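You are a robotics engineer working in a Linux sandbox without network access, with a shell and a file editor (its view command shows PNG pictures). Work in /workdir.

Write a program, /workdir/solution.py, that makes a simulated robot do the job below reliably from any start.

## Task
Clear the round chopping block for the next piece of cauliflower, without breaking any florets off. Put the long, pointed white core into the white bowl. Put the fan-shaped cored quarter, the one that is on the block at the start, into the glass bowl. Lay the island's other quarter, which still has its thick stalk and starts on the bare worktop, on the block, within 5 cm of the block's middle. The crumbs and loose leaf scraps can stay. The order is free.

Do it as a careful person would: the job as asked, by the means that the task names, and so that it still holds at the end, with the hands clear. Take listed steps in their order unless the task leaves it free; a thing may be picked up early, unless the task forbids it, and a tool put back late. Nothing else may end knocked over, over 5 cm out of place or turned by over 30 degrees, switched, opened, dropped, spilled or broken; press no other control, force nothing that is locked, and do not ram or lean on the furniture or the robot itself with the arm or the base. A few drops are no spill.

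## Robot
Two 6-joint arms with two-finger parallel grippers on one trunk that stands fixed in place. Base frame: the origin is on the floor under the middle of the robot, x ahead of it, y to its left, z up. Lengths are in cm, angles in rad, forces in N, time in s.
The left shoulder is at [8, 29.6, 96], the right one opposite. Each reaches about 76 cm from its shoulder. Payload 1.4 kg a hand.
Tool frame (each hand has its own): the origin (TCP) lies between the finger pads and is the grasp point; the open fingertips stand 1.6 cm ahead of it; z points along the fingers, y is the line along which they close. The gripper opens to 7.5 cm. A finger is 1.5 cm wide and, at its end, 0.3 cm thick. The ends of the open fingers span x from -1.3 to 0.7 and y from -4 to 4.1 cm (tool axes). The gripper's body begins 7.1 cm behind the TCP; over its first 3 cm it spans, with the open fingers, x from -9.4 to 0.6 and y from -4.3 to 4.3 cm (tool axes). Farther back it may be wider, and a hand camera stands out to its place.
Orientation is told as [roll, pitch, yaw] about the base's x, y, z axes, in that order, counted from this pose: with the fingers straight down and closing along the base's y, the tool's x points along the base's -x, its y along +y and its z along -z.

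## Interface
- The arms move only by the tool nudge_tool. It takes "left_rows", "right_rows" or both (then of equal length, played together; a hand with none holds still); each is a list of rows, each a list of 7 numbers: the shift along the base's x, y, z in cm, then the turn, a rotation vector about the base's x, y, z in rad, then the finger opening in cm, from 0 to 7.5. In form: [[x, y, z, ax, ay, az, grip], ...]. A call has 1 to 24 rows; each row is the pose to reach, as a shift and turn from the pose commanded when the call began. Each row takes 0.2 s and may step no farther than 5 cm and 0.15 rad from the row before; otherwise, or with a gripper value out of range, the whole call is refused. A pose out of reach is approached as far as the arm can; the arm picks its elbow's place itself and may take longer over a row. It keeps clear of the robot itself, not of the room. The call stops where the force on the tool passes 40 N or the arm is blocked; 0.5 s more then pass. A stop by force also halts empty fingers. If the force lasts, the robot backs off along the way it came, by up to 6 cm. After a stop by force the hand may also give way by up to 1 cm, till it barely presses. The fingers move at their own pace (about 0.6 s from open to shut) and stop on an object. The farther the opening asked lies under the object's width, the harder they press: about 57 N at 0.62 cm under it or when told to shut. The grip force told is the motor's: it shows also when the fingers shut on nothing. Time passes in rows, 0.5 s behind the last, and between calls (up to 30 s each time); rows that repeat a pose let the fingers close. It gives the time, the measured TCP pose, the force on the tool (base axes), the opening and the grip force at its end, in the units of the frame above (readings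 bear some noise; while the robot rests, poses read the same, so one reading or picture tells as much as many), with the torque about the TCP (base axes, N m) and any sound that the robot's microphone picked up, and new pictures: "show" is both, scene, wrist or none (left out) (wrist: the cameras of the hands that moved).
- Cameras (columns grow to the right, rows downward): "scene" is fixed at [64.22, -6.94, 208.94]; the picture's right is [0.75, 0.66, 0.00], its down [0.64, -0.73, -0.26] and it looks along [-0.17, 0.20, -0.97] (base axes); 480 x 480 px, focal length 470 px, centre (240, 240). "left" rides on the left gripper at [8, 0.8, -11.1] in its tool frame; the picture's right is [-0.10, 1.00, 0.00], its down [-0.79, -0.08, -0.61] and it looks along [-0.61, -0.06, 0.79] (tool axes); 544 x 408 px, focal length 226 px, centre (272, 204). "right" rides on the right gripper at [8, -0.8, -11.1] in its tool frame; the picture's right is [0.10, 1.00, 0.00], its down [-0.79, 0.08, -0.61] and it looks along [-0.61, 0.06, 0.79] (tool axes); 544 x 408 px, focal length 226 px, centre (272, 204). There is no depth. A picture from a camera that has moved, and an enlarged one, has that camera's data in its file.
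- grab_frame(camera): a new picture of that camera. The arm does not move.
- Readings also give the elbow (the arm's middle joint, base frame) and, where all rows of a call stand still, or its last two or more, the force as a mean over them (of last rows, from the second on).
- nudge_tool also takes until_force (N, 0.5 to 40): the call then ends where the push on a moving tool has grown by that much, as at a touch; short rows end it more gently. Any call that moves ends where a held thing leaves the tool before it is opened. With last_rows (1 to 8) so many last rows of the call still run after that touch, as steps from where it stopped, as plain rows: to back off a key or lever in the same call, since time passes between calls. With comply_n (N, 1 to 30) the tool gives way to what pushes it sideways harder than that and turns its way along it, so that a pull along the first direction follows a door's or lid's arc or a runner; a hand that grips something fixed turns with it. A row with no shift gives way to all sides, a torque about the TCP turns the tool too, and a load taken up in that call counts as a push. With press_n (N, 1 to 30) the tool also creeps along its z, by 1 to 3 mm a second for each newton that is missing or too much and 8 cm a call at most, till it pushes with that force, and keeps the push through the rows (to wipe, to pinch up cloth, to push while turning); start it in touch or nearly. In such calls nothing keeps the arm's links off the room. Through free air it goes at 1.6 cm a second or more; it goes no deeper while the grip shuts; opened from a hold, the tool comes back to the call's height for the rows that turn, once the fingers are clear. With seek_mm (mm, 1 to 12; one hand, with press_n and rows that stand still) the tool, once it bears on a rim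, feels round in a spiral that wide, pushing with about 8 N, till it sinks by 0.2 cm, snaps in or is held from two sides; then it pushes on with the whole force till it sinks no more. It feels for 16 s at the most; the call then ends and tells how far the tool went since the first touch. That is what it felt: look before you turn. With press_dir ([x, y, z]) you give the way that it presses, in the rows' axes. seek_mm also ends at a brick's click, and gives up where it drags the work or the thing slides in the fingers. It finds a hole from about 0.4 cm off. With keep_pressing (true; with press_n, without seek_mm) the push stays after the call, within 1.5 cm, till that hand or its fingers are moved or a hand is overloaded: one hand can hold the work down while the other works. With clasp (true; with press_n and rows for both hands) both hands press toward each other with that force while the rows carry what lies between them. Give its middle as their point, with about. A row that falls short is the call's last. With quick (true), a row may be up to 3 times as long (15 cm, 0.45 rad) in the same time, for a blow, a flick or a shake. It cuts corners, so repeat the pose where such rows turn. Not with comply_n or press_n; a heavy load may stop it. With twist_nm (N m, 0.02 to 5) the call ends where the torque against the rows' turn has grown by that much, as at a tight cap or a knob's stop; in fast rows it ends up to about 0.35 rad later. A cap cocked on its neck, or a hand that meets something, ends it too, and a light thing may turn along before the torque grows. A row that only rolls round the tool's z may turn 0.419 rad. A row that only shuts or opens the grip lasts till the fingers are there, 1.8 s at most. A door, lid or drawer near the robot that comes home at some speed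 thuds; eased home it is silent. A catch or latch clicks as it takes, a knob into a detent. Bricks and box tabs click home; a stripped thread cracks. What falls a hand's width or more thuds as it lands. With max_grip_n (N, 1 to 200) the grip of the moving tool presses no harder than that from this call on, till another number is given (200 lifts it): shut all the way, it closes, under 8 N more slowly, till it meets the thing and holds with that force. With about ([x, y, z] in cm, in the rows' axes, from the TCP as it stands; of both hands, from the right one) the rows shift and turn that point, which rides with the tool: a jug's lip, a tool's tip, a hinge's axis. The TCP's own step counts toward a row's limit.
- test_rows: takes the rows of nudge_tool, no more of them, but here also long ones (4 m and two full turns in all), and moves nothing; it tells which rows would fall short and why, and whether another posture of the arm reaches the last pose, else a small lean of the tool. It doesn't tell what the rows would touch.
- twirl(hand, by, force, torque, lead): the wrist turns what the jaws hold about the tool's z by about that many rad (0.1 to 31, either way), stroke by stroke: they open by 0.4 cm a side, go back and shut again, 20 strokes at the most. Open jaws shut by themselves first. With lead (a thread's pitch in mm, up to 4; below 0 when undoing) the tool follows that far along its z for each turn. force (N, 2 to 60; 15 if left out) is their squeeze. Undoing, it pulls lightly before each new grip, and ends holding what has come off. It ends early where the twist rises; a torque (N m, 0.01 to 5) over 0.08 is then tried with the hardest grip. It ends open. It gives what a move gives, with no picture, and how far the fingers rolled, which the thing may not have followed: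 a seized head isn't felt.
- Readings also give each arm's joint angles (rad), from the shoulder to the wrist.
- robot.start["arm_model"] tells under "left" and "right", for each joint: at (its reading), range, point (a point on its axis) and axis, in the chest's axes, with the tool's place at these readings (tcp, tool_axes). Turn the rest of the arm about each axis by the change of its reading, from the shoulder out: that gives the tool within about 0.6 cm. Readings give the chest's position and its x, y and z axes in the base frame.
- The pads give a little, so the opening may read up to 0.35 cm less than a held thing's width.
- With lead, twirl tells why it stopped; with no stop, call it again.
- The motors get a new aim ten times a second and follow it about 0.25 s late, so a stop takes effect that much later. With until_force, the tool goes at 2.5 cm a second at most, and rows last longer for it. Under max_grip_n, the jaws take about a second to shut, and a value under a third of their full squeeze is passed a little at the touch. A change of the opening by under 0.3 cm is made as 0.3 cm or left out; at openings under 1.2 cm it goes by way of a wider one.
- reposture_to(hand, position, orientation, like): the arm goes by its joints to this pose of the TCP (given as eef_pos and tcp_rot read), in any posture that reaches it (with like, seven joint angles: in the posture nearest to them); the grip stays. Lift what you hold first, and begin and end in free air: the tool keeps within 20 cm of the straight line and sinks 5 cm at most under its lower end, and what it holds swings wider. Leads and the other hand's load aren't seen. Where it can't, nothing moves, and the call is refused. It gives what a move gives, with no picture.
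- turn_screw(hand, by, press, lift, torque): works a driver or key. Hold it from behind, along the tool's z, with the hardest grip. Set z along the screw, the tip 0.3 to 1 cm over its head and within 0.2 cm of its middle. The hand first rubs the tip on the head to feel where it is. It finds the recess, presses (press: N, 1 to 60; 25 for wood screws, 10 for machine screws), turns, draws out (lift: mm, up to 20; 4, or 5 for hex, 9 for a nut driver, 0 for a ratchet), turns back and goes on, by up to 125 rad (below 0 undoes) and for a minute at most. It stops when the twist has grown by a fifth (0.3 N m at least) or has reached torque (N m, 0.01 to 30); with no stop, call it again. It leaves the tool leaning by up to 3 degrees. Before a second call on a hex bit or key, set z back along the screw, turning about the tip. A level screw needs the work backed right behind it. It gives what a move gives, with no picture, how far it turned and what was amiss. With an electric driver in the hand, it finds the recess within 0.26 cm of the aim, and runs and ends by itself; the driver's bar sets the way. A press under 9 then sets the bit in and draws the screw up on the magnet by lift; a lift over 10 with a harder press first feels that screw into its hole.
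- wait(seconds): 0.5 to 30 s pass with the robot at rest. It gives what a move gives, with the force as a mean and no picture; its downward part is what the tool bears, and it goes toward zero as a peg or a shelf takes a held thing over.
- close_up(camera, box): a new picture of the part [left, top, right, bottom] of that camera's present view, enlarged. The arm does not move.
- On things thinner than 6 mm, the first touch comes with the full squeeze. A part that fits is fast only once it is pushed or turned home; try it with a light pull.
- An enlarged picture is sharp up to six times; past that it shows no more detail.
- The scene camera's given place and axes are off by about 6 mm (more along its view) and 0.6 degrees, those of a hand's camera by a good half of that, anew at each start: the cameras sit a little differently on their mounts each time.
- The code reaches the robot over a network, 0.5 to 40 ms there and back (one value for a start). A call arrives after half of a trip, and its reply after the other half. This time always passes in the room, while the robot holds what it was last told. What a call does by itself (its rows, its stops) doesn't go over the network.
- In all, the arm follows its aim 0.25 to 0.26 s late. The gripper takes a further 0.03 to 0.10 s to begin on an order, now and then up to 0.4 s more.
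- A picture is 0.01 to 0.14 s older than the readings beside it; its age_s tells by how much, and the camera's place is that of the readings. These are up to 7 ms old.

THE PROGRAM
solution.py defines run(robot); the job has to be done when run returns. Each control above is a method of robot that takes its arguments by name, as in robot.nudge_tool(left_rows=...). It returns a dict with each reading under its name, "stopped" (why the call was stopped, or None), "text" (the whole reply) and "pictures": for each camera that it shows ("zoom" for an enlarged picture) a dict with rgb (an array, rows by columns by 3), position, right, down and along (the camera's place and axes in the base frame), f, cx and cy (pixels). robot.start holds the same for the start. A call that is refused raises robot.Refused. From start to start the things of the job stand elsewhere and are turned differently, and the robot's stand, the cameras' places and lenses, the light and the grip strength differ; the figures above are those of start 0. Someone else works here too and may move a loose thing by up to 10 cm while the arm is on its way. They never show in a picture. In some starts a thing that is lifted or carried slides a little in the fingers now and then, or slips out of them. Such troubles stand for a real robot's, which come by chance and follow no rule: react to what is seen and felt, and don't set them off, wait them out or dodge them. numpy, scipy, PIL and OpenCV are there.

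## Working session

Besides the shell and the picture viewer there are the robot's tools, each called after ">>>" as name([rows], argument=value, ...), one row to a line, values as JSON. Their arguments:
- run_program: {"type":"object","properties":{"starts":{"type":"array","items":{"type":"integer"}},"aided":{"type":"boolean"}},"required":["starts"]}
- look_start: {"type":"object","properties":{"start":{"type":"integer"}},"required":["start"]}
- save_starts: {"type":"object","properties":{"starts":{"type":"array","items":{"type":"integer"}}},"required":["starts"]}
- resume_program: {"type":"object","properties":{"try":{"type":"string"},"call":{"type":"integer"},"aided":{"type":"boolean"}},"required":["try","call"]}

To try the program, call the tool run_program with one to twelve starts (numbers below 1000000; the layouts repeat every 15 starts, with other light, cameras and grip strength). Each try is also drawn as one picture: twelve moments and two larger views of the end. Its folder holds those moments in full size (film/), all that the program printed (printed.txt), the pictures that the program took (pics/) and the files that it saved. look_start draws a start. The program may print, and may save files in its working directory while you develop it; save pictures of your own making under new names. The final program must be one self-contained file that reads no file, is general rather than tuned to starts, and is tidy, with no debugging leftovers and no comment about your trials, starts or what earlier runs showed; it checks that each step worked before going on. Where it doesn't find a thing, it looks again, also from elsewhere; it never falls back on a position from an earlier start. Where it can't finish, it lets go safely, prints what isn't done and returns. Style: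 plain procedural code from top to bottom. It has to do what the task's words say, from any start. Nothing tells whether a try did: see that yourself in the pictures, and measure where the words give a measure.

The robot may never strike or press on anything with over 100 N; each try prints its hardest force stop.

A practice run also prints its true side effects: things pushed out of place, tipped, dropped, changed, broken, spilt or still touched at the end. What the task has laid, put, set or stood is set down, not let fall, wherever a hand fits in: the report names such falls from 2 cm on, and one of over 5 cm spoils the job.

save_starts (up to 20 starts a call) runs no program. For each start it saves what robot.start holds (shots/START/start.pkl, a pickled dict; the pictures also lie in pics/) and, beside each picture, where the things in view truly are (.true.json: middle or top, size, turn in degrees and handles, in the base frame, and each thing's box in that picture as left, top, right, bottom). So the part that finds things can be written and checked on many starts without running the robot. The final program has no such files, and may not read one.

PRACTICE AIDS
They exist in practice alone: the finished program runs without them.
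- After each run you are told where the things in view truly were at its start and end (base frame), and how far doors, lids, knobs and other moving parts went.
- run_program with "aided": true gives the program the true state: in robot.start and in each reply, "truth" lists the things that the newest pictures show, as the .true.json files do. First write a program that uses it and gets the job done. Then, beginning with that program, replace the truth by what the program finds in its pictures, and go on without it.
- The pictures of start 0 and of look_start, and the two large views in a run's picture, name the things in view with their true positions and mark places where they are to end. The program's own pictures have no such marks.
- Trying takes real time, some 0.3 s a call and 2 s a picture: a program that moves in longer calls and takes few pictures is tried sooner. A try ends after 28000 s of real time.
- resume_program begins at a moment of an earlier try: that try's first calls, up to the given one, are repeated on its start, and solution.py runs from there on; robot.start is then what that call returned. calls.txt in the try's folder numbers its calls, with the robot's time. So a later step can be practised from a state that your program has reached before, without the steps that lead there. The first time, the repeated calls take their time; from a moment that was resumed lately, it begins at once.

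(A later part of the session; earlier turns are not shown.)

```bash
cd /workdir && cat p3_vision.py
```

```text
# ---------------------------------------------------------------- fitting outlines

def camera_pose(picture):
    axes = np.column_stack([picture["right"], picture["down"], picture["along"]])
    return pose(picture["position"], Rotation.from_matrix(axes).as_rotvec())


def pixels(picture, points):
    """Where points, given in the camera's frame, show in the picture."""
    return picture["f"] * points[..., :2] / np.maximum(points[..., 2:], 1) + [picture["cx"] - 0.5, picture["cy"] - 0.5]


def sample(image, places):
    flat = places.reshape(len(places), -1, 2).astype(np.float32)
    return cv2.remap(image, flat, None, cv2.INTER_LINEAR, borderMode=cv2.BORDER_REPLICATE).reshape(places.shape[:-1])


def log_colours(picture):
    return np.moveaxis(np.log(picture["rgb"].astype(np.float32) + 12), -1, 0)


def paleness(picture):
    """High on cauliflower, low on wood and in the dark."""
    red, green, blue = log_colours(picture)
    return 0.6 * blue + 0.8 * green - red


def outline(picture, mesh, placed, screens=np.zeros((0, 4)), count=130):
    """Points along the outline of a mesh that is placed in the camera's frame, with their outward
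    normals in the picture. Screens are balls that may hide it."""
    corners = apply(placed, mesh[0])
    flat = pixels(picture, corners)
    faces = mesh[1][np.linalg.det(corners[mesh[1]]) < 0]
    starts, ends = faces.ravel(), np.roll(faces, -1, 1).ravel()
    rim = ~np.isin(starts * len(corners) + ends, ends * len(corners) + starts)
    starts, ends = starts[rim], ends[rim]
    along = flat[ends] - flat[starts]
    lengths = np.r_[0, np.cumsum(np.linalg.norm(along, axis=1))]
    marks = np.interp((np.arange(count) + 0.5) / count * lengths[-1], lengths, np.arange(len(lengths)))
    edge, share = np.minimum(marks.astype(int), len(starts) - 1), (marks % 1)[:, None]
    points = corners[starts[edge]] * (1 - share) + corners[ends[edge]] * share
    normals = unit(along[edge, ::-1] * [-1, 1])
    places = pixels(picture, points)
    height, width = picture["rgb"].shape[:2]
    covered = np.zeros((height, width), np.float32)
    for triangle in np.int32(np.clip(flat[faces], -5000, 5000) * 8):
        cv2.fillConvexPoly(covered, triangle, 1, shift=3)
    seen = sample(covered, places + 2.5 * normals) < 0.5
    seen &= ((places > 4) & (places < [width - 5, height - 5])).all(1)
    reach = unit(points) @ screens[:, :3].T
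    aside = (screens[:, :3] ** 2).sum(1) - reach ** 2
    before = (reach > 2) & (reach < np.linalg.norm(points, axis=1)[:, None])
    seen &= ~(before & (aside < np.maximum(screens[:, 3], 0.7) ** 2)).any(1)
    return points[seen], normals[seen]


def falloff(image, places, normals, gap):
    return sample(image, places - gap * normals) - sample(image, places + gap * normals)


def contrast(image, places, normals, gap):
    """From 0 to 1: how clearly the image falls off along the normals here. A rise counts less."""
    drop = falloff(image, places, normals, gap)
    drop = np.maximum(drop, -0.4 * drop)
    return drop / (drop + 0.1)


def pixel_rates(picture, points, centre):
    """How the points' pixels move with a step of the thing that they belong to."""
    steps = np.concatenate([np.tile(np.eye(3), (len(points), 1, 1)), np.cross(np.eye(3), (points - centre)[:, None])], 1)
    return (pixels(picture, points[:, None] + 1e-3 * steps) - pixels(picture, points)[:, None]) * 1e3


def refine(picture, image, mesh, placed, expected, prior, screens):
    """Draws the outline onto the nearest edges of the image. Returns the pose, its covariance and
    the share of the outline that then lies on an edge."""
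    for window in (0.6, 0.45, 0.3, 0.22, 0.16, 0.16):
        points, normals = outline(picture, mesh, placed, screens)
        if len(points) < 25:
            return placed, prior, 0
        scale = picture["f"] / placed[2, 3]
        offsets = np.linspace(-2, 2, 41) * window
        places = pixels(picture, points)[:, None] + scale * offsets[:, None] * normals[:, None]
        strength = contrast(image, places, normals[:, None], max(1.2, 0.08 * scale))
        best = (strength / (1 - strength) * np.exp(-(offsets / window) ** 2 / 3)).argmax(1)
        misses, strength = offsets[best], strength[np.arange(len(best)), best]
        weights = strength ** 2 / (1 + (1.5 * misses / window) ** 2) ** 2 / 0.15 ** 2
        rates = (pixel_rates(picture, points, placed[:3, 3]) * normals[:, None]).sum(-1) / scale
        covariance = np.linalg.inv(np.linalg.inv(prior) + rates.T * weights @ rates)
        pull = rates.T @ (weights * misses) - np.linalg.solve(prior, step_between(expected, placed))
        placed = nudged(placed, covariance @ pull)
    return placed, covariance, np.mean((strength > 0.33) & (np.abs(misses) < 0.2))


def fit(picture, image, mesh, expected, prior, screens):
    """Tries many poses that the prior allows and refines the most promising ones."""
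    points, normals = outline(picture, mesh, expected, screens)
    if len(points) < 25:
        return expected, prior, 0
    scale = picture["f"] / expected[2, 3]
    draws = np.random.default_rng(0).normal(size=(12000, 6))
    steps = 1.2 * draws @ np.linalg.cholesky(prior).T
    moves = np.tensordot(steps, pixel_rates(picture, points, expected[:3, 3]), (1, 1))
    soft = cv2.GaussianBlur(image, (0, 0), 0.15 * scale)
    scores = contrast(soft, pixels(picture, points) + moves, normals, 0.3 * scale).mean(1) - 0.002 * (draws ** 2).sum(1)
    results = []
    for _ in range(3):
        best = scores.argmax()
        results.append(refine(picture, image, mesh, nudged(expected, steps[best]), expected, prior, screens))
        scores[np.abs(moves - moves[best]).mean((1, 2)) < 0.4 * scale] -= 1
    return max(results, key=lambda result: result[2])


def screens_for(job, view, name):
    """Balls for the arms and the other pieces, in the frame of a camera."""
    balls = [np.column_stack(arm_balls(job, hand, read_joints(job, hand), job.reading[hand + "_width"])) for hand in SIDES]
    balls += [np.column_stack([apply(placed, 0.87 * job.meshes[other][0]), np.ones(len(job.meshes[other][0]))])
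              for other, placed in job.pieces.items() if other != name]
    balls = np.vstack(balls)
    return np.column_stack([apply(np.linalg.inv(view), balls[:, :3]), balls[:, 3]])


# ---------------------------------------------------------------- the filter

def turned_covariance(covariance, by):
    turn = np.kron(np.eye(2), by[:3, :3])
    return turn @ covariance @ turn.T


def set_piece(job, name, placed, covariance):
    """Starts the estimate of the piece in work afresh."""
    job.pieces[name] = placed
    job.covariance[PIECE] = job.covariance[:, PIECE] = 0
    job.covariance[PIECE, PIECE] = covariance


def loosen(job, part, spread):
    job.covariance[part, part] += np.diag(np.square(spread))


def update(job, picture, image, mesh, in_view, screens, slack):
    """Fits the mesh about its expected pose, in_view(state), and corrects the state by the fit.
    If that fits badly, the piece is allowed to have moved by the slack, a covariance.
    Returns the pose in the camera's frame, or None if too little of the outline was found."""
    expected = in_view(job.state)
    trials = np.array([in_view(job.state + step) for step in 1e-4 * np.eye(len(job.state))])
    rates = step_between(expected, trials).T / 1e-4
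    best, least = None, 0.6
    for extra in (0, slack, 6 * slack):
        before = job.covariance.copy()
        before[PIECE, PIECE] += extra
        prior = rates @ before @ rates.T + 1e-6 * np.eye(6)
        placed, covariance, share = fit(picture, image, mesh, expected, prior, screens)
        if share > least:
            best, least = (before, prior, placed, covariance), share + 0.04
        if least > 0.92 or not np.any(slack):
            break
    if best is None:
        return None
    before, prior, placed, covariance = best
    gain = before @ rates.T @ np.linalg.inv(prior)
    job.state = job.state + gain @ step_between(expected, placed)
    job.state[PIECE] = 0
    job.covariance = before - gain @ (prior - covariance) @ gain.T
    return placed


def allow_for_play(job, hand):
    """The joint offsets change a little as the arm moves."""
    joints = read_joints(job, hand)
    moved = min(np.linalg.norm(joints - job.last_joints[hand]), 1)
    loosen(job, JOINTS[hand], JOINT_SPREAD * (0.05 + 0.3 * np.sqrt(moved)))
    job.last_joints[hand] = joints


def calibrate_camera(job, hand, picture):
    """Finds how the camera sits on its mount from the open fingers."""
    def in_view(state):
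        return np.linalg.inv(pose(state[MOUNT[hand]]) @ job.mounts[hand])

    darkness = -0.5 * log_colours(picture)[0]
    update(job, picture, darkness, finger_mesh(), in_view, np.zeros((0, 4)), 0)


def look(job, hand, name, held=False):
    """Corrects the estimates by a picture of the piece from the hand. Tells whether it was seen.
    A piece may have been pushed along its support or, if held, have slid or swung about the pads."""
    picture = job.robot.grab_frame(camera=hand)["pictures"][hand]
    joints = read_joints(job, hand)
    allow_for_play(job, hand)

    def camera(state):
        carrier = np.eye(4) if held else true_pose(job, hand, joints, state)
        return carrier @ pose(state[MOUNT[hand]]) @ job.mounts[hand]

    def in_view(state):
        return np.linalg.inv(camera(state)) @ nudged(job.in_hand if held else job.pieces[name], state[PIECE])

    screens = screens_for(job, true_pose(job, hand) @ job.mounts[hand], name)
    if held:
        swing = np.r_[np.cross([0, 1, 0], job.in_hand[:3, 3]), 0, 1, 0]
        slack = np.diag(np.square([0.4, 0.3, 0.4, 0.08, 0.05, 0.08])) + 0.15 ** 2 * np.outer(swing, swing)
        job.covariance[PIECE] = job.covariance[:, PIECE] = 0
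        job.covariance[PIECE, PIECE] = 0.3 * slack
    else:
        slack = np.diag(np.square([0.4, 0.4, 0.1, 0.03, 0.03, 0.1]))
        job.covariance[PIECE, PIECE] += 0.03 * slack
    placed = update(job, picture, paleness(picture), job.meshes[name], in_view, screens, slack)
    if placed is not None and held:
        job.in_hand = camera(job.state) @ placed
    elif placed is not None:
        job.pieces[name] = camera(job.state) @ placed
    return placed is not None


# ---------------------------------------------------------------- finding things on the island

def overview(job, camera):
    """A picture to search in, with the camera's place in the world."""
    picture = dict(job.robot.grab_frame(camera=camera)["pictures"][camera], camera=camera)
    if camera in SIDES:
        view = true_pose(job, camera) @ pose(job.state[MOUNT[camera]]) @ job.mounts[camera]
        picture.update(zip(("right", "down", "along", "position"), view[:3].T))
    return picture


def close_up(job, picture, point, radius):
    """The scene picture enlarged around a point. A hand's picture is near enough as it is."""
    if picture["camera"] in SIDES:
        return picture
    local = apply(np.linalg.inv(camera_pose(picture)), point[None])[0]
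    half = picture["f"] * radius / local[2]
    middle = np.clip(pixels(picture, local), half, np.array(picture["rgb"].shape[1::-1]) - half)
    box = np.r_[middle - half, middle + half].astype(int).tolist()
    return job.robot.close_up(camera="scene", box=box)["pictures"]["zoom"]


def from_above(picture, image, height, margin=0):
    """The image redrawn on a level plane over the reach of the arms, and the places of its cells."""
    x, y = np.meshgrid(np.arange(22 - margin, 100 + margin, CELL), np.arange(-80 - margin, 80 + margin, CELL), indexing="ij")
    places = np.dstack([x, y, np.full_like(x, height)])
    source = pixels(picture, apply(np.linalg.inv(camera_pose(picture)), places)).astype(np.float32)
    return cv2.remap(image, source, None, cv2.INTER_LINEAR, borderValue=np.nan), places[..., :2]


def find_edge(picture):
    """The x at which the island begins, by the step from the dark floor to the light worktop."""
    light, places = from_above(picture, log_colours(picture)[1], WORKTOP)
    rise = np.nan_to_num(np.clip(light[3:] - light[:-3], 0, 0.3)).mean(1)
    return places[rise.argmax() + 1, 0, 0] if rise.max() > 0.1 else -np.inf


def find_circle(picture, name):
    """The middle of the block or of a bowl, by the change of colour across its rim, and how
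    clearly it shows: over 1 where that is beyond doubt."""
    height, radius, gap, least, response = {
        "block": (BLOCK_TOP, BLOCK_RADIUS, 0.6, 0.35, lambda inner, on, outer: (inner - outer) / 0.25),
        "white bowl": (100.5, 10.25, 0.8, 0.45, lambda inner, on, outer: (outer - inner) / 0.4),
        "glass bowl": (100.8, 9.9, 0.9, 0.19, lambda inner, on, outer: (np.minimum(inner, outer) - on) / 0.2)}[name]
    red, _, blue = log_colours(picture)
    border = int((radius + gap) / CELL) + 2
    brown, places = from_above(picture, cv2.GaussianBlur(red - blue, (0, 0), 0.6), height, border * CELL)
    rows, columns = np.array(brown.shape) - 2 * border
    score = 0
    for angle in np.linspace(0, 2 * np.pi, 72, endpoint=False):
        corners = border + np.outer([radius - gap, radius, radius + gap], [np.cos(angle), np.sin(angle)]) / CELL
        bands = [brown[i:i + rows, j:j + columns] for i, j in np.round(corners).astype(int)]
        score = score + np.nan_to_num(np.clip(response(*bands), 0, 1)) / 72
    score = cv2.GaussianBlur(score, (0, 0), 1.5)
    i, j = np.unravel_index(score.argmax(), score.shape)
    return places[i + border, j + border], score[i, j] / least


def find_vessels(job, picture):
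    """Looks for the block and the bowls, which may be partly hidden. Returns the names of those seen."""
    seen = set()
    for name in VESSELS:
        place, clarity = find_circle(picture, name)
        if name in job.places and clarity > 0.5 and np.linalg.norm(place - job.places[name]) < 1:
            seen.add(name)
        elif clarity > 1:
            job.places[name] = place
            seen.add(name)
    return seen


def pale_spots(job, picture):
    """Middles and inner radii of the pale patches on the wood, outside the white bowl."""
    pale, places = from_above(picture, cv2.GaussianBlur(paleness(picture), (0, 0), 0.7), BLOCK_TOP)
    from_block, from_bowl = (np.linalg.norm(places - job.places[name], axis=2) for name in ("block", "white bowl"))
    on_block = from_block < BLOCK_RADIUS - 0.5
    wood = np.where(on_block, np.nanmedian(pale[on_block]), np.nanmedian(pale[(from_bowl > 12) & (from_bowl < 22) & ~on_block]))
    white = np.nanmedian(pale[from_bowl < 8])
    mask = (pale > wood + 0.35 * (white - wood)) & (from_bowl > 11)
    labels, _ = ndimage.label(ndimage.binary_fill_holes(ndimage.binary_opening(mask, iterations=2)))
    small = [False] + [max(part.stop - part.start for part in box) * CELL < 35 for box in ndimage.find_objects(labels)]
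    depth = cv2.GaussianBlur(ndimage.distance_transform_edt(np.array(small)[labels]) * CELL, (0, 0), 1)
    peaks = (depth == ndimage.maximum_filter(depth, 17)) & (depth > 0.8)
    return [(np.r_[place, BLOCK_TOP], radius) for place, radius in zip(places[peaks], depth[peaks])]


def clutter(job, picture):
    """The places that don't show bare worktop, as a tree to look up the distance to them."""
    pale, places = from_above(picture, cv2.GaussianBlur(paleness(picture), (0, 0), 1), WORKTOP)
    from_bowl = np.linalg.norm(places - job.places["white bowl"], axis=2)
    level = (ground(job, places) == WORKTOP) & (places[..., 0] > job.edge)
    paler = pale - np.nanmedian(pale[level & (from_bowl < 22)])
    return cKDTree(places[~(level & (paler > -0.7) & (paler < 0.2))])


def is_filled(job, picture, bowl, spots):
    """Whether a piece lies in the bowl: it shows pale in the glass one and greenish in the white one."""
    if bowl == "glass bowl":
        return any(radius > 2.4 and np.linalg.norm(spot[:2] - job.places[bowl]) < 7 for spot, radius in spots)
    _, green, blue = log_colours(picture)
    tint, places = from_above(picture, cv2.GaussianBlur(green - blue, (0, 0), 0.7), 96)
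    radius = np.linalg.norm(places - job.places[bowl], axis=2)
    return (tint[radius < 7.5] > np.nanmedian(tint[radius < 9]) + 0.06).sum() * CELL ** 2 > 8


def rest_turns(corners):
    """Turns that bring the piece near each of the ways in which it can lie."""
    downs = directions(160)
    heights = (downs @ corners.T).max(1)
    lowest_near = np.where(downs @ downs.T > 0.88, heights, np.inf).min(1)
    downs = downs[heights < lowest_near + 0.25]
    return pose(turn=unit(np.cross(downs, [0, 0, -1])) * np.arccos(-downs[:, 2:]))


def pale_share(picture, image, mesh, placed):
    """The share of the mesh's picture that is paler than what lies around it."""
    points, normals = outline(picture, mesh, placed)
    if len(points) < 25:
        return 0
    around = sample(image, pixels(picture, points) + 0.7 * picture["f"] / placed[2, 3] * normals)
    return np.mean(sample(image, pixels(picture, apply(placed, 0.8 * mesh[0]))) > np.median(around) + 0.08)


def match_piece(job, picture, name, spot, turns, tilt_spread):
    """The best fit of a piece that lies about this spot in one of the turns, at any yaw: its pose
    in the world, the pose's covariance and the share of its outline that was found."""
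    view, mesh, image = camera_pose(picture), job.meshes[name], paleness(picture)
    to_view, ray = np.linalg.inv(view), spot - view[:3, 3]
    scale = picture["f"] / np.linalg.norm(ray)
    soft = cv2.GaussianBlur(image, (0, 0), 0.2 * scale)
    shifts = np.mgrid[-4.8:5:0.4, -4.8:5:0.4].reshape(2, -1).T
    floor = ground(job, spot[:2])
    floor = floor if floor == BLOCK_TOP else ground(job, (spot + ray * (96 - spot[2]) / ray[2])[:2])
    trials = []
    for turn in turns:
        height = floor - apply(turn, mesh[0])[:, 2].min()
        for yaw in np.linspace(0, 2 * np.pi, 30, endpoint=False):
            placed = to_view @ pose(spot + ray * (height - spot[2]) / ray[2], (0, 0, yaw)) @ turn
            points, normals = outline(picture, mesh, placed, count=70)
            drops = falloff(soft, pixels(picture, points) + scale * shifts[:, None], normals, 0.45 * scale)
            scores = np.clip(drops, -0.3, 0.5).sum(1)
            shift = view[:3, :2] @ shifts[scores.argmax()]
            trials.append((scores.max() / max(len(points), 50), pose(shift - ray * shift[2] / ray[2]) @ view @ placed))
    prior = turned_covariance(np.diag(np.square([0.5, 0.5, 0.15, tilt_spread, tilt_spread, 0.12])), to_view)
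    screens = screens_for(job, view, name)
    best = sorted(trials, key=lambda trial: -trial[0])[:3 + len(turns) // 3]
    placed, covariance, share = max((fit(picture, image, mesh, to_view @ placed, prior, screens) for _, placed in best),
                                    key=lambda result: result[2])
    share *= min(pale_share(picture, image, mesh, placed) / 0.8, 1)
    return view @ placed, turned_covariance(covariance, view), share


def find_piece(job, picture, name, spots):
    """Looks for the piece at the pale spots of its size, the likeliest first."""
    last = job.last_seen.get(name)
    smallest, largest = (0.8, 2.9) if name == "core" else (2.4, 6.5)
    spots = [spot for spot, radius in spots if smallest < radius < largest
             and all(np.linalg.norm(spot[:2] - other[:2, 3]) > 5 for other in job.pieces.values())
             and np.linalg.norm(spot[:2] - job.places["glass bowl"]) > 10.5]
    if last is None:
        spots.sort(key=lambda spot: abs(np.linalg.norm(spot[:2] - job.places["block"]) - 28 * (name == "stalk quarter")))
    else:
        spots.sort(key=lambda spot: np.linalg.norm(spot[:2] - last[:2, 3]))
    pictures, results = {}, [(None, None, 0)]
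    for turns, tilt_spread, handicap in (([np.eye(4)], 0.035, 0), (rest_turns(job.meshes[name][0]), 0.15, 0.06)):
        for index, spot in enumerate(spots[:3]):
            if results[-1][2] < 0.85:
                if index not in pictures:
                    pictures[index] = close_up(job, picture, spot, 12)
                placed, covariance, share = match_piece(job, pictures[index], name, spot, turns, tilt_spread)
                results.append((placed, covariance, share - handicap))
    placed, covariance, share = max(results, key=lambda result: result[2])
    if share > 0.68:
        if last is not None and np.linalg.norm(placed[:2, 3] - last[:2, 3]) > 3:
            job.failed[name] = []
        job.pieces[name] = job.last_seen[name] = placed
        job.doubts[name] = covariance + np.diag(np.square([0.15, 0.15, 0.1, 0.01, 0.01, 0.01]))
```

```bash
cd /workdir && cat p4_plan.py
```

```text
# ---------------------------------------------------------------- planning

def ground(job, places, widen=0.0):
    """The height of the worktop, the block or a bowl's inside at these places."""
    height = np.where(np.linalg.norm(places - job.places["block"], axis=-1) < BLOCK_RADIUS, BLOCK_TOP, WORKTOP)
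    for bowl in BOWLS:
        radius = np.linalg.norm(places - job.places[bowl], axis=-1) + widen
        height = np.maximum(height, np.interp(radius, BOWL_RADII, BOWL_HEIGHTS, right=WORKTOP))
    return height


def distance_table(radii, heights, foot):
    """Signed distances to a round solid on the worktop, by radius and by height over 80 cm, in mm steps.
    Its top has this profile, and its side narrows down to the radius of its foot."""
    radius, height = np.mgrid[0:50:0.1, 80:140:0.1]
    side = radii[-1] - (radii[-1] - foot) * ((heights[-1] - height) / (heights[-1] - WORKTOP))
    solid = (height < np.interp(radius, radii, heights, right=WORKTOP)) & (radius < side) | (height < WORKTOP)
    return 0.1 * (ndimage.distance_transform_edt(~solid) - ndimage.distance_transform_edt(solid))


def clearance(job, centres, radii, ignore=None):
    """The least gap between the balls and the room, the pieces and the robot's trunk."""
    height = centres[..., 2]
    gaps = np.minimum(np.maximum(job.edge - centres[..., 0], height - WORKTOP), np.maximum(centres[..., 0] - 12, height - 100))
    for name in job.places.keys() & VESSELS:
        radius = np.linalg.norm(centres[..., :2] - job.places[name], axis=-1)
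        cells = np.minimum(10 * radius + 0.5, 499).astype(int), np.clip(10 * height - 799.5, 0, 599).astype(int)
        gaps = np.minimum(gaps, job.tables[name][cells])
    normals = directions(60).T
    for name, placed in job.pieces.items():
        if name != ignore:
            near = np.linalg.norm(centres - placed[:3, 3], axis=-1) < 20
            extents = (apply(placed, job.meshes[name][0]) @ normals).max(0)
            gaps[near] = np.minimum(gaps[near], (centres[near] @ normals - extents).max(-1))
    return (gaps - radii).min(-1)


def arm_clearance(job, hand, joints, opening, ignore=None):
    """The arm's clearance, less a margin that grows with the distance from the fingertips."""
    centres, radii = arm_balls(job, hand, joints, opening)
    fingertips = centres[..., :4, :].mean(-2, keepdims=True)
    margins = np.minimum(0.11 * np.linalg.norm(centres - fingertips, axis=-1) - 0.45, 1.0)
    return clearance(job, centres, radii + margins, ignore)


def shortfall(value, wanted):
    """From 0 where the value is as wanted to 1 where it is 0, and steeply on from there."""
    lack = np.maximum(1 - value / wanted, 0)
    return lack ** 2 + 10 * np.maximum(lack - 1, 0)


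def grasp_distance(first, second):
    """How much two poses differ, a radian counting as 5 cm."""
    return np.linalg.norm(step_between(first, second) * [1, 1, 1, 5, 5, 5], axis=-1)


def tool_pose(position, closing, ahead):
    closing = unit(closing)
    ahead = unit(ahead - closing * (ahead @ closing))
    return pose(position, Rotation.from_matrix(np.column_stack([np.cross(closing, ahead), closing, ahead])).as_rotvec())


def quarter_grasps(job, name):
    """Tool poses in the world that pinch a quarter, with the width that they grip and their cost."""
    for row in np.array(GRASPS[name]):
        tool = job.pieces[name] @ tool_pose(row[:3] / 10, row[3:6], row[6:9])
        for angle in np.linspace(-row[9], row[9], 2 * int(row[9] / 4) + 1):
            yield tool @ pose(turn=(0, np.radians(angle), 0)), row[10] / 10, row[11] + 0.5 * (angle / max(row[9], 15)) ** 2


def core_grasps(job, name):
    """The same for the core: across its thick end, with the lower fingertip down at its support,
    and rather with its tip on the camera's side, so that it can be stood on the bottom of the bowl."""
    placed = job.pieces[name]
    station, yaw, tilt, side, slant = np.array(list(product(
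        (-1.9, -1.3, -0.7), (-0.2, -0.1, 0, 0.1, 0.2), np.arange(-0.6, 0.61, 0.12), (0, np.pi), np.arange(-0.75, 0.76, 0.15)))).T[..., None]
    heading = np.arctan2(placed[1, 1], placed[0, 1])
    tools = (pose(placed[:3, 3] + station * placed[:3, 1], (heading + yaw) * [0, 0, 1]) @ pose(turn=(np.pi + tilt) * [1, 0, 0])
             @ pose(turn=slant * [0, 1, 0]) @ pose(turn=side * [0, 0, 1]) @ pose((0, 0, -1)))
    section = apply(placed, CORE_SECTION + [0, -1.3, 0])
    across = apply(np.linalg.inv(tools), section)[..., 1]
    tools = tools @ pose(np.outer(across.max(1) + across.min(1), [0, 0.5, 0]))
    upward = unit([0, 0, 1] - tools[:, :3, 1] * tools[:, 2:3, 1])
    tips = gripper_balls(3.3)[:4]
    height = (apply(tools, tips[:, :3])[..., 2] - tips[:, 3]).min(1) - section[:, 2].min() - 0.1
    tools[:, :3, 3] -= upward * (height / upward[:, 2])[:, None]
    costs = (station + 1.3) ** 2 + (yaw / 0.15) ** 2 + (tilt / 0.5) ** 4 + slant ** 2 + 3 * (side > 0)
    return zip(tools, np.ptp(across, axis=1), costs[:, 0])


def twisting(name, tools, placed):
    """A cost for the torque with which the piece's weight would turn it between the fingers."""
    lever = np.cross(placed[..., :3, 3] - tools[..., :3, 3], tools[..., :3, 1])[..., 2]
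    return (0.03 if name == "core" else 0.4) * lever ** 2


def grasps_of(job, name):
    """Arrays of the piece's grasps in its own frame, of their widths and of their costs."""
    tools, widths, costs = map(np.array, zip(*(core_grasps if name == "core" else quarter_grasps)(job, name)))
    return np.linalg.inv(job.pieces[name]) @ tools, widths, costs


def pick_costs(job, hand, name, placed, grasps):
    """How awkward it is for the arm to bring the hand to each of these grasps and lift the piece.
    At the core, the fingertips are meant to brush its support."""
    tools = placed @ grasps
    lowest = pose((0, 0, 1.2 * (name == "core"))) @ tools
    joints = joints_for(job, hand, np.array([lowest, backed(tools, 3), backed(tools, 6), pose((0, 0, 2)) @ tools]))
    room, gap = joint_room(joints).min(0), arm_clearance(job, hand, joints, OPENINGS[name], name).min(0)
    costs = 3 * shortfall(room, 0.22) + 3 * shortfall(gap, 0.8) + twisting(name, tools, placed)
    for failed in job.failed[name]:
        costs += 1.5 * (grasp_distance(grasps, failed) < 2.8)
    return np.where((room > 0.03) & (gap > 0), costs, np.inf)


def minimise(costs_of, spread, count, rounds):
    """Differential evolution from a cloud of this spread. Returns the best vector and its cost."""
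    rng = np.random.default_rng(0)
    crowd = spread * rng.normal(size=(8 * count, len(spread)))
    costs = costs_of(crowd)
    for _ in range(rounds):
        order = np.argsort(costs)[:count]
        crowd, costs = crowd[order], costs[order]
        towards = rng.choice(crowd[:count // 4], count) - crowd
        trials = crowd + rng.uniform(0.2, 0.9, (count, 1)) * (towards + rng.permutation(crowd) - rng.permutation(crowd))
        new_costs = costs_of(trials)
        better = new_costs < costs
        crowd[better], costs[better] = trials[better], new_costs[better]
    return crowd[costs.argmin()], costs.min()


def plan_release(job, hand, name, in_hand, goal, effort=1):
    """The tool pose in which to set the piece down at the goal, and its cost: the piece is to
    touch down low, with room for the hand."""
    corners, lying, target, in_bowl = job.meshes[name][0], job.last_seen[name], job.places[goal], goal in BOWLS
    base = np.array([6, 30 * SIDES[hand]])
    swing = job.swings.get(goal, np.arctan2(*(target - base)[::-1]) - np.arctan2(*(lying[:2, 3] - base)[::-1]))
    start, floor = nudged(lying, np.r_[target - lying[:2, 3], 0, 0, 0, swing]), ground(job, target)
    tilt_weight = 25 if not in_bowl else 0 if name == "core" else 2

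    def set_down(steps):
        placed = nudged(start, steps)
        points, fall = apply(placed, corners), np.maximum(steps[:, 2] - 1, 0)
        rise = (ground(job, points[..., :2], 0.4) - points[..., 2]).max(1) + fall
        placed[:, 2, 3] += rise
        return placed, placed @ np.linalg.inv(in_hand), points[..., 2].min(1) + rise, fall

    def costs_of(steps):
        placed, tools, bottom, fall = set_down(steps)
        on_the_way = [withdrawn(name, tools, way) for way in (0, 3, 6)] + [pose((0, 0, 2)) @ tools]
        joints = joints_for(job, hand, np.array(on_the_way))
        tilt = np.arccos(np.clip(placed[:, 2, :3] @ lying[2, :3], -1, 1))
        return (1.5 * (bottom - floor) + 0.3 * (placed[:, 2, 3] - floor) + 4 * fall + tilt_weight * tilt ** 2
                + twisting(name, tools, placed) + (0.1 if in_bowl else 0.4) * (steps[:, :2] ** 2).sum(1)
                + 4 * shortfall(joint_room(joints).min(0) - 0.03, 0.17)
                + 8 * shortfall(arm_clearance(job, hand, joints[:3], OPENINGS[name], name).min(0), 1.0))

    spread = [2.5, 2.5, 1, 0.9, 0.9, 0.9] if in_bowl else [0.7, 0.7, 0, 0.15, 0.15, 0.6 * (goal not in job.swings)]
    step, cost = minimise(costs_of, np.array(spread), 80 * effort, 50 if in_bowl else 15)
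    return set_down(step[None])[1][0], cost


def plan_transfer(job, name, goal, hands, favoured=None, limit=40):
    """The cheapest way for one of the hands to bring the piece to the goal; None if there is none."""
    grasps, widths, own_costs = grasps_of(job, name)
    if favoured is not None:
        own_costs = own_costs - 1.5 * (grasp_distance(grasps, favoured) < 1.2)
    best = SimpleNamespace(name=None, cost=limit)
    for hand in hands:
        costs = own_costs + pick_costs(job, hand, name, job.pieces[name], grasps)
        for _ in range(20):
            index = costs.argmin()
            if costs[index] > best.cost:
                break
            release, more = plan_release(job, hand, name, np.linalg.inv(grasps[index]), goal)
            if costs[index] + more < best.cost:
                best = SimpleNamespace(name=name, goal=goal, hand=hand, grasp=grasps[index], width=widths[index],
                                       release=release, cost=costs[index] + more, release_cost=more)
            costs[grasp_distance(grasps, grasps[index]) < 1.5] = np.inf
    return best if best.name else None


def plan_relay(job, name, limit):
    """A move by the hand that is far from the goal to a bare place on the worktop, from which the
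    near hand can take the piece on; None unless both moves together cost less than the limit."""
    lay, corners = job.pieces[name], job.meshes[name][0]
    near, far = sorted(SIDES, key=lambda hand: -SIDES[hand] * job.places[GOALS[name]][1])
    grasps, _, own_costs = grasps_of(job, name)
    far_costs = own_costs + pick_costs(job, far, name, lay, grasps)
    giving, taking = np.argsort(far_costs)[:300:2], np.argsort(own_costs)[:1500][::1 + len(grasps) // 1000]
    rng = np.random.default_rng(0)
    best, least = np.array([50, 0, 0]), limit
    for breadth, count in (([10, 14, 0.8], 500), ([1, 2, 0.2], 80)):
        x, y, swing = (best + breadth * rng.normal(size=(40 * count, 3))).T
        fall = WORKTOP - apply(lay, corners)[:, 2].min()
        poses = nudged(lay, np.column_stack(np.broadcast_arrays(x - lay[0, 3], y - lay[1, 3], fall, 0, 0, swing)))
        room = job.clutter.query(apply(poses, corners[::3])[..., :2])[0].min(1)
        for index in np.flatnonzero((room > 1) & (np.hypot(x - 6, np.abs(y) + 30) < 64))[:count]:
            cost = (4 * shortfall(room[index], 3) + 4 * shortfall(x[index] - job.edge, 8)
                    + (far_costs[giving] + pick_costs(job, far, name, poses[index], grasps[giving])).min()
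                    + (own_costs[taking] + pick_costs(job, near, name, poses[index], grasps[taking])).min())
            if cost < least:
                best, least = np.array([x[index], y[index], swing[index]]), cost
    job.places["relay"], job.swings["relay"] = best[:2], best[2]
    plan = plan_transfer(job, name, "relay", [far], limit=limit) if least < limit else None
    if plan is None:
        return None
    job.pieces[name] = job.last_seen[name] = plan.release @ np.linalg.inv(plan.grasp)
    onward = plan_transfer(job, name, GOALS[name], [near], limit=limit - plan.cost)
    job.pieces[name] = job.last_seen[name] = lay
    return plan if onward else None


def raised(job, hand, tool, rise):
    """Joints for the tool this much higher, tipped up and drawn in as far as the arm needs for it."""
    outward = unit((tool[:3, 3] - [6, 30 * SIDES[hand], 0]) * [1, 1, 0])
    tips, pulls = np.mgrid[0:1.3:0.04, 0:8:1.0].reshape(2, -1, 1)
    steps = np.hstack([[0, 0, rise] - pulls * outward, tips * np.cross(outward, [0, 0, 1])])
    joints = joints_for(job, hand, nudged(tool, steps))
    wanted = np.clip(joint_room(joints_for(job, hand, tool)), 0.02 + 0.01 * rise, 0.15)
    return joints[np.argmin(tips[:, 0] + 0.15 * pulls[:, 0] + 100 * np.maximum(wanted - joint_room(joints), 0))]


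def plan_path(job, hand, goal, carried=None):
    """Joint corners of the lowest clear way to the goal's joints: up, across and down."""
    start = read_joints(job, hand)
    ends = true_pose(job, hand, np.array([start, goal]))
    best, best_lack = None, np.inf
    for height in np.arange(ends[:, 2, 3].min(), 128, 1.5):
        rises = np.maximum(height - ends[:, 2, 3], 0)
        corners = np.array([start, raised(job, hand, ends[0], rises[0]), raised(job, hand, ends[1], rises[1]), goal])
        joints = np.linspace(corners[:-1], corners[1:], 16, axis=1)
        gaps = arm_clearance(job, hand, joints, job.opening[hand], carried)
        if carried:
            points = apply(true_pose(job, hand, joints) @ job.in_hand, job.meshes[carried][0])
            gaps = np.minimum(gaps, clearance(job, points, 0, carried))
        wanted = np.array([min(gaps[0, 0], 2) - 0.3, 2.2, min(gaps[2, -1], 2) - 0.3])
        lack = np.maximum(wanted - gaps.min(1), 0).sum()
        if lack < best_lack - 0.05:
            best, best_lack = corners, lack
        if lack == 0:
            break
    return best
```

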